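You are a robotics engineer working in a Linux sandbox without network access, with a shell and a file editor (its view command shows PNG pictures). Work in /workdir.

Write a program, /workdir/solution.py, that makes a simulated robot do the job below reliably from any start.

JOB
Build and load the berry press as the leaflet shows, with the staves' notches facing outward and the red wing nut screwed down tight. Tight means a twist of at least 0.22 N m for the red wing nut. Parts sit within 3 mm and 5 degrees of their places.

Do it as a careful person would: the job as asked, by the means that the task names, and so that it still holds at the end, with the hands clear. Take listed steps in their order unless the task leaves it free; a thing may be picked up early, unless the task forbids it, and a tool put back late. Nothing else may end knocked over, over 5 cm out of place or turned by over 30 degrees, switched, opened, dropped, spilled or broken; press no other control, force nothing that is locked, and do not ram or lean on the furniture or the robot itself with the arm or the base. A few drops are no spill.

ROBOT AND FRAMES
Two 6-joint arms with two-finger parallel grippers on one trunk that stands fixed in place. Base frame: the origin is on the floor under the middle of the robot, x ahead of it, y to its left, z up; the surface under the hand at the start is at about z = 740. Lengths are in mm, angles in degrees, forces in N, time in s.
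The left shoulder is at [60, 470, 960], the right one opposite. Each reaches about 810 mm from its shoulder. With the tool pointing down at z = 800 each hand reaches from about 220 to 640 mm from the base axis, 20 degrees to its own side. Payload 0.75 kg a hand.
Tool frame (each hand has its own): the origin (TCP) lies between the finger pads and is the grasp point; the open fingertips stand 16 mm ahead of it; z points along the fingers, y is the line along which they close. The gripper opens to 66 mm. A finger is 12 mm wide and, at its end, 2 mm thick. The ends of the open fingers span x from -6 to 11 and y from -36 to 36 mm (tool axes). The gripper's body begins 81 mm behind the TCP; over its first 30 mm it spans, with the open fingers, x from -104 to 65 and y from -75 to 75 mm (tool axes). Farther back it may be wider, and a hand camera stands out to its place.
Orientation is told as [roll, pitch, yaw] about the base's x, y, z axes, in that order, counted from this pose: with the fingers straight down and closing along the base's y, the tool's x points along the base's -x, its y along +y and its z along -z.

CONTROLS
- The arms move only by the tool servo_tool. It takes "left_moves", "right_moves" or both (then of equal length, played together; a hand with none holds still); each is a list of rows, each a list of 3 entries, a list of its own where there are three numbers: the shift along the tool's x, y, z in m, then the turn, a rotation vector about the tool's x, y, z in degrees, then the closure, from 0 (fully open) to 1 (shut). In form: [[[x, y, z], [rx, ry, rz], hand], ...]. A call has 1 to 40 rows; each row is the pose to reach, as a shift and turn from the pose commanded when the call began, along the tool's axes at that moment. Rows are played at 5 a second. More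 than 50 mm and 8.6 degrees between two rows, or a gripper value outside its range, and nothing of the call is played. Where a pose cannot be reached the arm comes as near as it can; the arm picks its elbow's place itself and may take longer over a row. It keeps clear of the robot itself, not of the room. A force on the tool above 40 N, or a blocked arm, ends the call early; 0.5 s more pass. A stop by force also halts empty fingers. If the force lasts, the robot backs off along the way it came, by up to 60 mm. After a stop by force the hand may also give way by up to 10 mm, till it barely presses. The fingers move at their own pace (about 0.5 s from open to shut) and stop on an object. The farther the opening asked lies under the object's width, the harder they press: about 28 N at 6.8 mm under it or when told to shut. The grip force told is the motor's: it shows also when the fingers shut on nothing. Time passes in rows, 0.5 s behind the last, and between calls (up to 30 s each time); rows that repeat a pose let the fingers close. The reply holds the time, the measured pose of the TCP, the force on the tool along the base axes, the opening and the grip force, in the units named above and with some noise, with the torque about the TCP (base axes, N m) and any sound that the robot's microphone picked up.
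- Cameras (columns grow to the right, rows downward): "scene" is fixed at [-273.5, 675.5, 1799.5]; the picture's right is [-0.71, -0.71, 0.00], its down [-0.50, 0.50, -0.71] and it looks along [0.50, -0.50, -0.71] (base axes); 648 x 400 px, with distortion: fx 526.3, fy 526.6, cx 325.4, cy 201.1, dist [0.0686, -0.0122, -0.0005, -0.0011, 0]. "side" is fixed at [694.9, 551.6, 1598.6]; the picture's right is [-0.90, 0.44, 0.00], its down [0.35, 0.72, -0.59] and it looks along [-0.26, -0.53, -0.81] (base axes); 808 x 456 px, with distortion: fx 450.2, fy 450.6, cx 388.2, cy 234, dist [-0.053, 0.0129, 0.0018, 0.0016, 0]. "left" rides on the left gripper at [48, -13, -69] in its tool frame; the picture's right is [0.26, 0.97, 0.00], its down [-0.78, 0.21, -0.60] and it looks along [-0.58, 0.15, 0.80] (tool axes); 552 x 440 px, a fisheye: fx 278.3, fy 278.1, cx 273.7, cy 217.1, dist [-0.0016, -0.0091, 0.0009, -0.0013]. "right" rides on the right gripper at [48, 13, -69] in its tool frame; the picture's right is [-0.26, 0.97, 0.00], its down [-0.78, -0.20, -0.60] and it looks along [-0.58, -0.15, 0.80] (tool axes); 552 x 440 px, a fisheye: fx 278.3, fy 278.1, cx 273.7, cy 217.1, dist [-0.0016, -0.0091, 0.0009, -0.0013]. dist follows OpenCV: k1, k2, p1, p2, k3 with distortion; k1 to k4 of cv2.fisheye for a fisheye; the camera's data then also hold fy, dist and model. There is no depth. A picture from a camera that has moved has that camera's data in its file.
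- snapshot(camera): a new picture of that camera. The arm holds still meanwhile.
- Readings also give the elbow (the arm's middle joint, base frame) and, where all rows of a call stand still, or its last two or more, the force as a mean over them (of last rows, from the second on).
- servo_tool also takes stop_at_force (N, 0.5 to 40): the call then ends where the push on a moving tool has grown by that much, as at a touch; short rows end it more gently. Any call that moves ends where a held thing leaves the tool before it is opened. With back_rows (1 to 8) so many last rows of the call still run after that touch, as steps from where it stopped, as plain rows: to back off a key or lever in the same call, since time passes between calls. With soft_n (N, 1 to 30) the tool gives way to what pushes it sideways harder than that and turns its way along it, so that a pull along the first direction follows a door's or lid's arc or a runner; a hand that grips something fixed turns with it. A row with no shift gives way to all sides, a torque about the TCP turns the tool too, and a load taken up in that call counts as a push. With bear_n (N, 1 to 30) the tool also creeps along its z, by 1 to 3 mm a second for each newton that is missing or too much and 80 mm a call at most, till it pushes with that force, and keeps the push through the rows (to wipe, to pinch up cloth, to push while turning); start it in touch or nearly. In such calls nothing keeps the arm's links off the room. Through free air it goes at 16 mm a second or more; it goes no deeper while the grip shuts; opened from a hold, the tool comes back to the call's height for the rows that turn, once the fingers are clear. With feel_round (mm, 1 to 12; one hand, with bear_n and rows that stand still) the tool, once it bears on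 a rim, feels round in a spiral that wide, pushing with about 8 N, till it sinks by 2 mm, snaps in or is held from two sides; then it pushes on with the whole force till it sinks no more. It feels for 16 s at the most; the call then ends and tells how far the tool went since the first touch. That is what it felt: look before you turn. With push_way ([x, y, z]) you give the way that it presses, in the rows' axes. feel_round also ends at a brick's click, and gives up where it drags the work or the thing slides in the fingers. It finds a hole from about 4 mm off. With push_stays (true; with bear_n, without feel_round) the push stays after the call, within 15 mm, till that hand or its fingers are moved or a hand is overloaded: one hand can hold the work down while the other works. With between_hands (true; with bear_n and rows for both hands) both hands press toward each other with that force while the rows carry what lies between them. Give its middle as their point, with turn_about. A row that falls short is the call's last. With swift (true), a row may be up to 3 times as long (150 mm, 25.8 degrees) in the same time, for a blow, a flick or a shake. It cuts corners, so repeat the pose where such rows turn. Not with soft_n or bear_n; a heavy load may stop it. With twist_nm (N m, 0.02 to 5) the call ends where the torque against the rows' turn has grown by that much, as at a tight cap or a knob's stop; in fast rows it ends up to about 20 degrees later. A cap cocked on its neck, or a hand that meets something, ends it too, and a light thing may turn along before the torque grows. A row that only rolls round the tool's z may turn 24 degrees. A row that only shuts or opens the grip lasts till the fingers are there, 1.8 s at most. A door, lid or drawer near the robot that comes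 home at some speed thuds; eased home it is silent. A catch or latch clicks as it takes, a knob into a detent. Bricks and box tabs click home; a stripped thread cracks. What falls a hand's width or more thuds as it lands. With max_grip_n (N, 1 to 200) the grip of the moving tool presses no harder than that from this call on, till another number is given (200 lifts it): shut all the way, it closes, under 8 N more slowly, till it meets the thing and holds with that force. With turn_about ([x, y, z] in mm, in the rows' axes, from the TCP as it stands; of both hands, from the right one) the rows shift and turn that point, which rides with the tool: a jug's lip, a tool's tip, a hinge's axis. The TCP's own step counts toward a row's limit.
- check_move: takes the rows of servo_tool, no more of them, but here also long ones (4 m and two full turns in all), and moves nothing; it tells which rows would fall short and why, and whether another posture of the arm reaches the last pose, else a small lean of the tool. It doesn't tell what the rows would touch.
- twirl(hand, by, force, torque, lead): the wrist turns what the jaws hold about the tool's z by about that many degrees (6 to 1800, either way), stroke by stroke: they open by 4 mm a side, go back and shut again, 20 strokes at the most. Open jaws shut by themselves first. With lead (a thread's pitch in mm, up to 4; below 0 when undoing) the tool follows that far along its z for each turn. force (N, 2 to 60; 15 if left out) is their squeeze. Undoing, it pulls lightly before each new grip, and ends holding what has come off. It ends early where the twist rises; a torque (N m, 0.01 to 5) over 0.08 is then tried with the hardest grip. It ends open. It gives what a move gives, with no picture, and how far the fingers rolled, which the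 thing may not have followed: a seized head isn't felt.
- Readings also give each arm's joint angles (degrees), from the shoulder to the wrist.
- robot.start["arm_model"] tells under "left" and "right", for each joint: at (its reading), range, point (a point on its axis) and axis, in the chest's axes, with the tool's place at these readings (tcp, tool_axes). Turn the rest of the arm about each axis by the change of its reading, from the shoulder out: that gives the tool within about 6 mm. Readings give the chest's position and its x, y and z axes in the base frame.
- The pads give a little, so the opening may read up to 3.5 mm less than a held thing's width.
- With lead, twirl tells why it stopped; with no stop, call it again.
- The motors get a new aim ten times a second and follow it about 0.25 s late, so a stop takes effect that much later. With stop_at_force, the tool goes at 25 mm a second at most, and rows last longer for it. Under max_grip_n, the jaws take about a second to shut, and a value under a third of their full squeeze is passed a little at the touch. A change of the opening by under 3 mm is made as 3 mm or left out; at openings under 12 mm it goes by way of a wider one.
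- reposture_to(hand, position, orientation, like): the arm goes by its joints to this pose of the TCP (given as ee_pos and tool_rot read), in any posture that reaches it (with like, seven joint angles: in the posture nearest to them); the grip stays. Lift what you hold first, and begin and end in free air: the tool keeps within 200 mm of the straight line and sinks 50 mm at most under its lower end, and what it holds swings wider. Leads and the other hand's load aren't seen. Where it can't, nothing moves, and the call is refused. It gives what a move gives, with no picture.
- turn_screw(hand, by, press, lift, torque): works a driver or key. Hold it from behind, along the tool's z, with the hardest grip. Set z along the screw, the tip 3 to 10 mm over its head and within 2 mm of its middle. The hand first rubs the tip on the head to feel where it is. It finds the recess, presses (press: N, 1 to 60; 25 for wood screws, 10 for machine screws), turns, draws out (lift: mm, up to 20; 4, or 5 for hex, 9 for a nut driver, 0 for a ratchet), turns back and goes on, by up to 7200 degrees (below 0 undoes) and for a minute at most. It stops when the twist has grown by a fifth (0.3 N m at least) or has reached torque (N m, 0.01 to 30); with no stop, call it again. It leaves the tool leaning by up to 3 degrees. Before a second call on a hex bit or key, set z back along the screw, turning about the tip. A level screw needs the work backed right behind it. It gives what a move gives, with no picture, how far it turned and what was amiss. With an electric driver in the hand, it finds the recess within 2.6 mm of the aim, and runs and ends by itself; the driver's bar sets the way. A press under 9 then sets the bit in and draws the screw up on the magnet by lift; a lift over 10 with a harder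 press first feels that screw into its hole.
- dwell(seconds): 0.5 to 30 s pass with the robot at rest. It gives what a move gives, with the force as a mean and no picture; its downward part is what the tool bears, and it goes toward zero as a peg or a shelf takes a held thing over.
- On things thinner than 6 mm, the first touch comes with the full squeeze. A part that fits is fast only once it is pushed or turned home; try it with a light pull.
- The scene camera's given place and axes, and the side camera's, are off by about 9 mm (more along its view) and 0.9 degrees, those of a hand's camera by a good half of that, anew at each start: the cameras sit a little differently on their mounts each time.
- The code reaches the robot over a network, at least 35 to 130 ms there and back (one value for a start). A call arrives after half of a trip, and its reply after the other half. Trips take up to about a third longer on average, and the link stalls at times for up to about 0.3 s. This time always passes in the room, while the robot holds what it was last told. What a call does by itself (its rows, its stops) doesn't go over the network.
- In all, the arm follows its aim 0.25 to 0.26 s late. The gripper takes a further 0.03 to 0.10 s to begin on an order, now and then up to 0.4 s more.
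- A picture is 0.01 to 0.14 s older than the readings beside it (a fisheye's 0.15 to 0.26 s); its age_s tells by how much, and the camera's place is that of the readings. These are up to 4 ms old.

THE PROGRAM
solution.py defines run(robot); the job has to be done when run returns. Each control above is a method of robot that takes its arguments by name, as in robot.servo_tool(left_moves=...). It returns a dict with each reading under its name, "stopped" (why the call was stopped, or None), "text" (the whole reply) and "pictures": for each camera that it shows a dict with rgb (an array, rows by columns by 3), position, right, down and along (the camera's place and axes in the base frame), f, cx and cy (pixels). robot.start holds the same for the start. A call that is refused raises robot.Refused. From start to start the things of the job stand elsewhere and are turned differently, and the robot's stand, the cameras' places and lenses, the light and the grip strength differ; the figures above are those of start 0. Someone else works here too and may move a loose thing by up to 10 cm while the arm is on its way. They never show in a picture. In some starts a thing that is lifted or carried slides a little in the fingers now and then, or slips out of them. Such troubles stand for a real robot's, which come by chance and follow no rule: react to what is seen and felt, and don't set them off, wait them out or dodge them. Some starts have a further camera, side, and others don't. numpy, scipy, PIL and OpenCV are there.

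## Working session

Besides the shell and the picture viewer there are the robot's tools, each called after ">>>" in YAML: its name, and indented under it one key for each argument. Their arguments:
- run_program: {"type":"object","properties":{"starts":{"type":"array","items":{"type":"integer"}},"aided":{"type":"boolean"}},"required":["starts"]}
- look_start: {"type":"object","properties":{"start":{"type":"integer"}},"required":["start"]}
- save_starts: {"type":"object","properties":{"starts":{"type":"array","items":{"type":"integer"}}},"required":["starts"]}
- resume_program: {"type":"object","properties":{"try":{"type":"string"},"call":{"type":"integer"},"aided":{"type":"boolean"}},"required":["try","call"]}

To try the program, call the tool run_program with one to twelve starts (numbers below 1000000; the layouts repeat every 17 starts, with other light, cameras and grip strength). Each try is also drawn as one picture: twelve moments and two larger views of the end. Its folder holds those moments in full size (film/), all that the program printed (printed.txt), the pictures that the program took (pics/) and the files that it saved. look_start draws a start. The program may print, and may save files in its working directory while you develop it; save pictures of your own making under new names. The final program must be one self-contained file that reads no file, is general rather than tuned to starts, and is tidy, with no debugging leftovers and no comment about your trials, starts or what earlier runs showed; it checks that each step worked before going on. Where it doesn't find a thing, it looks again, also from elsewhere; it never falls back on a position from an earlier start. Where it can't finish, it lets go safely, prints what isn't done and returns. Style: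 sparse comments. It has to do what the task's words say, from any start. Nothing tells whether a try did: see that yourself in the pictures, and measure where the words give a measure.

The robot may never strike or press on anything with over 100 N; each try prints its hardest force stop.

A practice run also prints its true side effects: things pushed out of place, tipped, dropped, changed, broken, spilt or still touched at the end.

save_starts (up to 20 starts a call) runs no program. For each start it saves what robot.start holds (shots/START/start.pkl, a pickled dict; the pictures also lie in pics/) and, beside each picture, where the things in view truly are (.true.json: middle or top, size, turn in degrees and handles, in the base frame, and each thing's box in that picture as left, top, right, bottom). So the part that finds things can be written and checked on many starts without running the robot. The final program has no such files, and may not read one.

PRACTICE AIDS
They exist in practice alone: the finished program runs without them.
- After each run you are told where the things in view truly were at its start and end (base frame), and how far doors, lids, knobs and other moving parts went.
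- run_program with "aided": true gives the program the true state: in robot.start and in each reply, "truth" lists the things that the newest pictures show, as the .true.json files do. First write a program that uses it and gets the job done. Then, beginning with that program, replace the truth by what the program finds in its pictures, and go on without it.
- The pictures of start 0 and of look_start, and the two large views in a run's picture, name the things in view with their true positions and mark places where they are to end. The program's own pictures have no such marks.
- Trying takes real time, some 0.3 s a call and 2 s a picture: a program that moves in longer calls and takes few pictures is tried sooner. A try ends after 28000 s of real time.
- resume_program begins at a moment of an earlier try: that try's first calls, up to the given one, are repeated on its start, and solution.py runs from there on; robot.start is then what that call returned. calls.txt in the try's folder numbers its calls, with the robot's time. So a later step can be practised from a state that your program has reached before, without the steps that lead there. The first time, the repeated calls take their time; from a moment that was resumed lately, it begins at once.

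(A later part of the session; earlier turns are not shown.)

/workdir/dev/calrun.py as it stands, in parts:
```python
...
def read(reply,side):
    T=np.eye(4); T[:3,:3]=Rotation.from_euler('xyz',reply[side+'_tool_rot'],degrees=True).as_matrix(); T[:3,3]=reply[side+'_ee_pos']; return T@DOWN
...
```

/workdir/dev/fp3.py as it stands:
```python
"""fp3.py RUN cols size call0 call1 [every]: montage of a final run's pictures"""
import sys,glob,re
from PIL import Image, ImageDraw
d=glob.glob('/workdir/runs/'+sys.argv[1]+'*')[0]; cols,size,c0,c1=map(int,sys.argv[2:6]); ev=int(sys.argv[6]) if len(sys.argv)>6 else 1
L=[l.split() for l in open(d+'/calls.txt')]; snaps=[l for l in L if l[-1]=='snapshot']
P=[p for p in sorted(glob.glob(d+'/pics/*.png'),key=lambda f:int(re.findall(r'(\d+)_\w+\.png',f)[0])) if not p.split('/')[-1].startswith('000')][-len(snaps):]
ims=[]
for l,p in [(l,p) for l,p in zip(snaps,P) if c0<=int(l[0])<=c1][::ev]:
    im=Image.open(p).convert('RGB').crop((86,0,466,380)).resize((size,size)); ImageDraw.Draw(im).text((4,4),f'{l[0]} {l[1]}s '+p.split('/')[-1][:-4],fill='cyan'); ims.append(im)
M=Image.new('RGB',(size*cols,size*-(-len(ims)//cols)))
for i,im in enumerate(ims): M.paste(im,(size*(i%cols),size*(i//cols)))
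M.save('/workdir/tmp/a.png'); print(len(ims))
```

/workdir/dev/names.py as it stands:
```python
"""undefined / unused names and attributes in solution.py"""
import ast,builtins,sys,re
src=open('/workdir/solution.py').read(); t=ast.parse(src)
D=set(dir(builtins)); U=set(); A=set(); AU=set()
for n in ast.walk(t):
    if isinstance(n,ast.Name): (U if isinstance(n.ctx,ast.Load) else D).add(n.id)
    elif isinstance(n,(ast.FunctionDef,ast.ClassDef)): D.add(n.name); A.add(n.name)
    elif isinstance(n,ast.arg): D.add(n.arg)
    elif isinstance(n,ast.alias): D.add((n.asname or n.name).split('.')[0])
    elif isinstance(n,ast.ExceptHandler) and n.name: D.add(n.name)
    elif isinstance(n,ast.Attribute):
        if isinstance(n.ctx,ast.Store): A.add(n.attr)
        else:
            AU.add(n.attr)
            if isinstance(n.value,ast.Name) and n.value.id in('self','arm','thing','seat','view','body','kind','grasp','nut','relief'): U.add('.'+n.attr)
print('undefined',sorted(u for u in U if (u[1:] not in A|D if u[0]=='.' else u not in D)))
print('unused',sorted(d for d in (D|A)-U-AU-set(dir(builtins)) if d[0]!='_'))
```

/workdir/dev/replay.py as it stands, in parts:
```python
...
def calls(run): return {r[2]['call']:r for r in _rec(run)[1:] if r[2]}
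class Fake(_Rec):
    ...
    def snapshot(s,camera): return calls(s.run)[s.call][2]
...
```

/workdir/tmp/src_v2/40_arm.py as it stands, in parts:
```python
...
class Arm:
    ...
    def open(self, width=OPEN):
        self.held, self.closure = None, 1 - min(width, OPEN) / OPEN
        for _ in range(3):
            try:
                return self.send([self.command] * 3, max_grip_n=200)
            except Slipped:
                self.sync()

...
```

View /workdir/tmp/a.png

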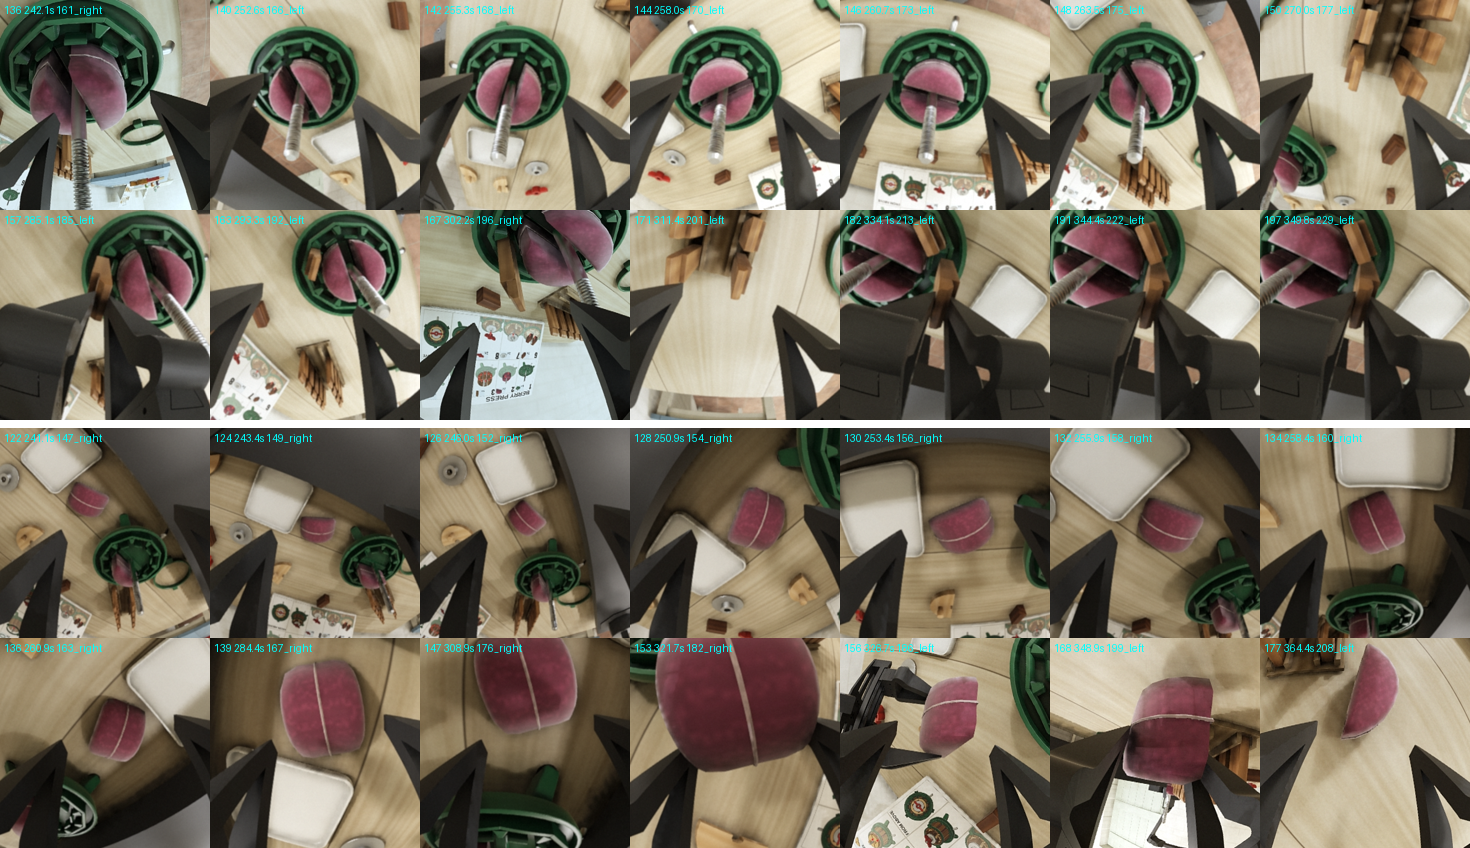

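```bash
cd /workdir; for s in 264 265 266 267 268 269 270 271 272 273; do python3 - $s <<'E'
import sys,re
s=''.join({'servo_tool':'.','snapshot':'p','reposture_to':'R'}.get(l.split()[-1],'?') for l in open('/workdir/runs/047_start%s/calls.txt'%sys.argv[1]))
print(sys.argv[1],'R..R:',[m.start()+1 for m in re.finditer(r'R\.+R',s) if 5<m.start()<len(s)-20],'look tours (>5):',[(m.start()+1,m.group().count('p')) for m in re.finditer(r'(\.p){7,}',s) if m.start()>43])
E
done; python3 dev/fp3.py 047_start271 7 210 95 124 1; sed -n 100,124p runs/047_start271/calls.txt | awk '{printf "%s:%s:%s ",$1,$2,substr($4,1,3)}'; cat runs/047_start271/pics/167_right.json; ls runs/047_start271/pics | sed -n '/^16[5-9]/p;/^17[0-6]/p' | tr '\n' ' '
```

```text
264 R..R: [] look tours (>5): [(117, 7)]
265 R..R: [] look tours (>5): [(188, 7)]
266 R..R: [] look tours (>5): [(161, 7), (643, 7)]
267 R..R: [] look tours (>5): []
268 R..R: [] look tours (>5): [(165, 7), (679, 7), (706, 7)]
269 R..R: [] look tours (>5): [(163, 7)]
270 R..R: [] look tours (>5): []
271 R..R: [] look tours (>5): [(121, 8)]
272 R..R: [] look tours (>5): []
273 R..R: [] look tours (>5): [(206, 7)]
7
100:198.3:ser 101:198.4:sna 102:200.0:ser 103:202.0:ser 104:203.4:ser 105:205.1:ser 106:210.8:ser 107:212.4:ser 108:212.5:sna 109:214.0:ser 110:215.5:ser 111:216.3:ser 112:217.7:ser 113:219.6:ser 114:221.1:ser 115:225.3:ser 116:226.2:rep 117:231.3:ser 118:231.5:sna 119:237.0:ser 120:237.8:rep 121:241.0:ser 122:241.1:sna 123:243.3:ser 124:243.4:sna {"position": [310.2, -109.1, 896.3], "right": [0.9862, 0.1141, -0.1205], "down": [0.1531, -0.9059, 0.3948], "along": [-0.0641, -0.4078, -0.9109], "f": 278.3, "cx": 273.7, "cy": 217.1, "fy": 278.1, "dist": [-0.0016, -0.0091, 0.0009, -0.0013], "model": "fisheye", "age_s": 0.173}167_right.json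 167_right.png 176_right.json 176_right.png 
```

View /workdir/tmp/a.png

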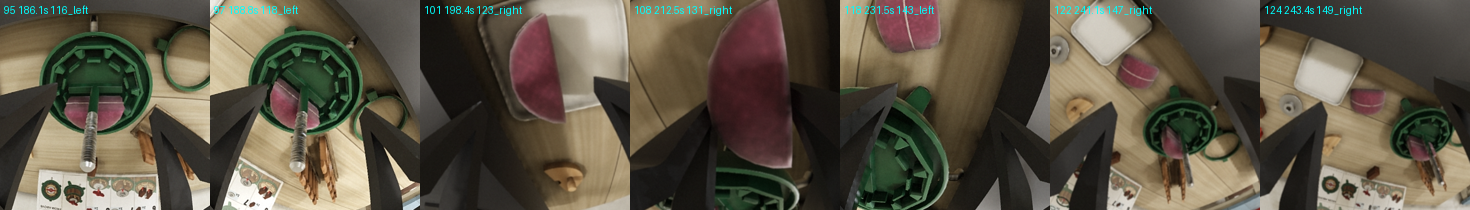

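```bash
cd /workdir; cmp solution.py tmp/final_v3.py && echo same; cat > solution.py <<'E'
def run(robot):
    print(robot.start['text'][:1500])
    robot.snapshot(camera='right'); robot.snapshot(camera='scene')
E
```

```text
same
```

>>> resume_program:
  try: "047_start271"
  call: 141

```text
start 271: the program ran to its end; ended at 288 s after 2 calls; force stops 2, the hardest at 51 N; side effects: bp bag1 is still touched; picture: runs/048_start271/film.png
truly, at the start (base frame, mm): press base middle [341.0, -31.0, 848.0], turned -89.0 degrees; oak stave middle [484.0, 341.0, 795.0], turned -122.0 degrees; oak stave middle [461.0, 304.0, 795.0], turned -122.0 degrees; oak stave middle [437.0, 266.0, 795.0], turned -122.0 degrees; oak stave middle [414.0, 229.0, 795.0], turned -122.0 degrees; oak stave middle [391.0, 191.0, 795.0], turned -122.0 degrees; oak stave middle [535.0, 310.0, 795.0], turned -122.0 degrees; oak stave middle [512.0, 272.0, 795.0], turned -122.0 degrees; oak stave middle [489.0, 235.0, 795.0], turned -122.0 degrees; oak stave middle [466.0, 197.0, 795.0], turned -122.0 degrees; oak stave middle [442.0, 160.0, 795.0], turned -122.0 degrees; green hoop middle [247.0, 248.0, 748.0], turned -104.0 degrees; pulp bag middle [299.0, -260.0, 775.0], turned -93.0 degrees; half board middle [238.0, -477.0, 760.0], turned -73.0 degrees; press block middle [443.0, -427.0, 758.0], turned 111.0 degrees; pulp bag middle [229.0, -256.0, 775.0], turned 87.0 degrees
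truly, at the end (base frame, mm): press base middle [296.0, 47.0, 848.0], turned -89.0 degrees; oak stave middle [484.0, 341.0, 795.0], turned -122.0 degrees; oak stave middle [461.0, 304.0, 795.0], turned -122.0 degrees; oak stave middle [437.0, 266.0, 795.0], turned -122.0 degrees; oak stave middle [414.0, 229.0, 795.0], turned -122.0 degrees; oak stave middle [391.0, 191.0, 795.0], turned -122.0 degrees; oak stave middle [535.0, 310.0, 795.0], turned -122.0 degrees; oak stave middle [512.0, 272.0, 795.0], turned -122.0 degrees; oak stave middle [489.0, 235.0, 795.0], turned -122.0 degrees; oak stave middle [466.0, 197.0, 795.0], turned -122.0 degrees; oak stave middle [442.0, 160.0, 795.0], turned -122.0 degrees; green hoop middle [247.0, 248.0, 748.0], turned -104.0 degrees; pulp bag middle [336.0, 47.0, 821.0], turned -89.0 degrees; half board middle [238.0, -477.0, 760.0], turned -73.0 degrees; press block middle [443.0, -427.0, 758.0], turned 111.0 degrees; pulp bag middle [293.0, -132.0, 759.0], turned -68.0 degrees
clock: 287.7
left_ee_pos: [307.3, 524.8, 1064.7]
left_tool_rot: [4.8, 0.9, 10.4]
left_force: [1.4, -0.1, 0.2]
left_wrist_torque: [0.0, 0.01, -0.02]
left_gripper_width: 65.9
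left_grasp_force: 0.0
left_joint angles: [-8.7, -19.4, 0.0, 109.2, -4.8, 91.3, 1.5]
left_elbow: [17.0, 462.9, 1263.2]
right_ee_pos: [300.4, -139.3, 786.8]
right_tool_rot: [-4.4, 14.1, -72.8]
right_force: [1.1, 1.1, 5.6]
right_wrist_torque: [-0.14, 0.1, 0.12]
right_gripper_width: 65.9
right_grasp_force: 0.0
right_joint angles: [46.9, 27.2, 0.0, 109.8, 22.0, 41.9, 102.9]
right_elbow: [190.0, -331.1, 1199.1]
right joints allow a turn about the tool's z of: [70.0, -280.0]
chest position: [0.1, -0.2, 960.0]
chest axes: [[1.0, 0.0, 0.0001], [0.0, 1.0, 0.0], [-0.0001, 0.0, 1.0]]
stops so far: 2, the hardest at 51 N
stopped in row 5 (right hand): the force on the tool passed its limit at 51 N (the readings are from after the stop); the commanded pose is now the measured one
```

```bash
cd /workdir; cp tmp/final_v3.py solution.py; cmp solution.py tmp/final_v3.py && echo restored; ls runs | tail -2; ls runs/048*/pics | tail -6
```

```text
restored
047_start273
048_start271
171_right.json
171_right.png
172_scene.json
172_scene.png
```

```bash
cd /workdir; cmp solution.py runs/047_start273/solution.py && echo "identical to the tested program"; python3 -c "import ast;ast.parse(open('solution.py').read())" && echo parses; grep -nE '#D|\blog\(|truth|pickle|\bopen\(["'"'"'/]|np\.load|imread|/workdir|start [0-9]|run [0-9]' solution.py; awk 'length>120' solution.py | wc -l; grep -nE '^(import|from) ' solution.py; python3 dev/names.py
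```

```text
identical to the tested program
parses
540:        r, g, b = np.moveaxis(np.log(rgb + 10) - np.float32(white), 2, 0)
1147:            samples.append(np.log(pic['rgb'][v, u] + 10.0))
0
6:from collections import Counter, namedtuple
7:from contextlib import contextmanager
8:from copy import copy
9:from functools import cached_property, lru_cache, partial
10:from itertools import islice, permutations, product
11:from operator import itemgetter
13:import numpy as np
14:import cv2
15:from scipy.ndimage import maximum_filter1d
16:from scipy.optimize import least_squares
17:from scipy.spatial import ConvexHull, cKDTree
18:from scipy.spatial.transform import Rotation
undefined []
unused ['run']
```

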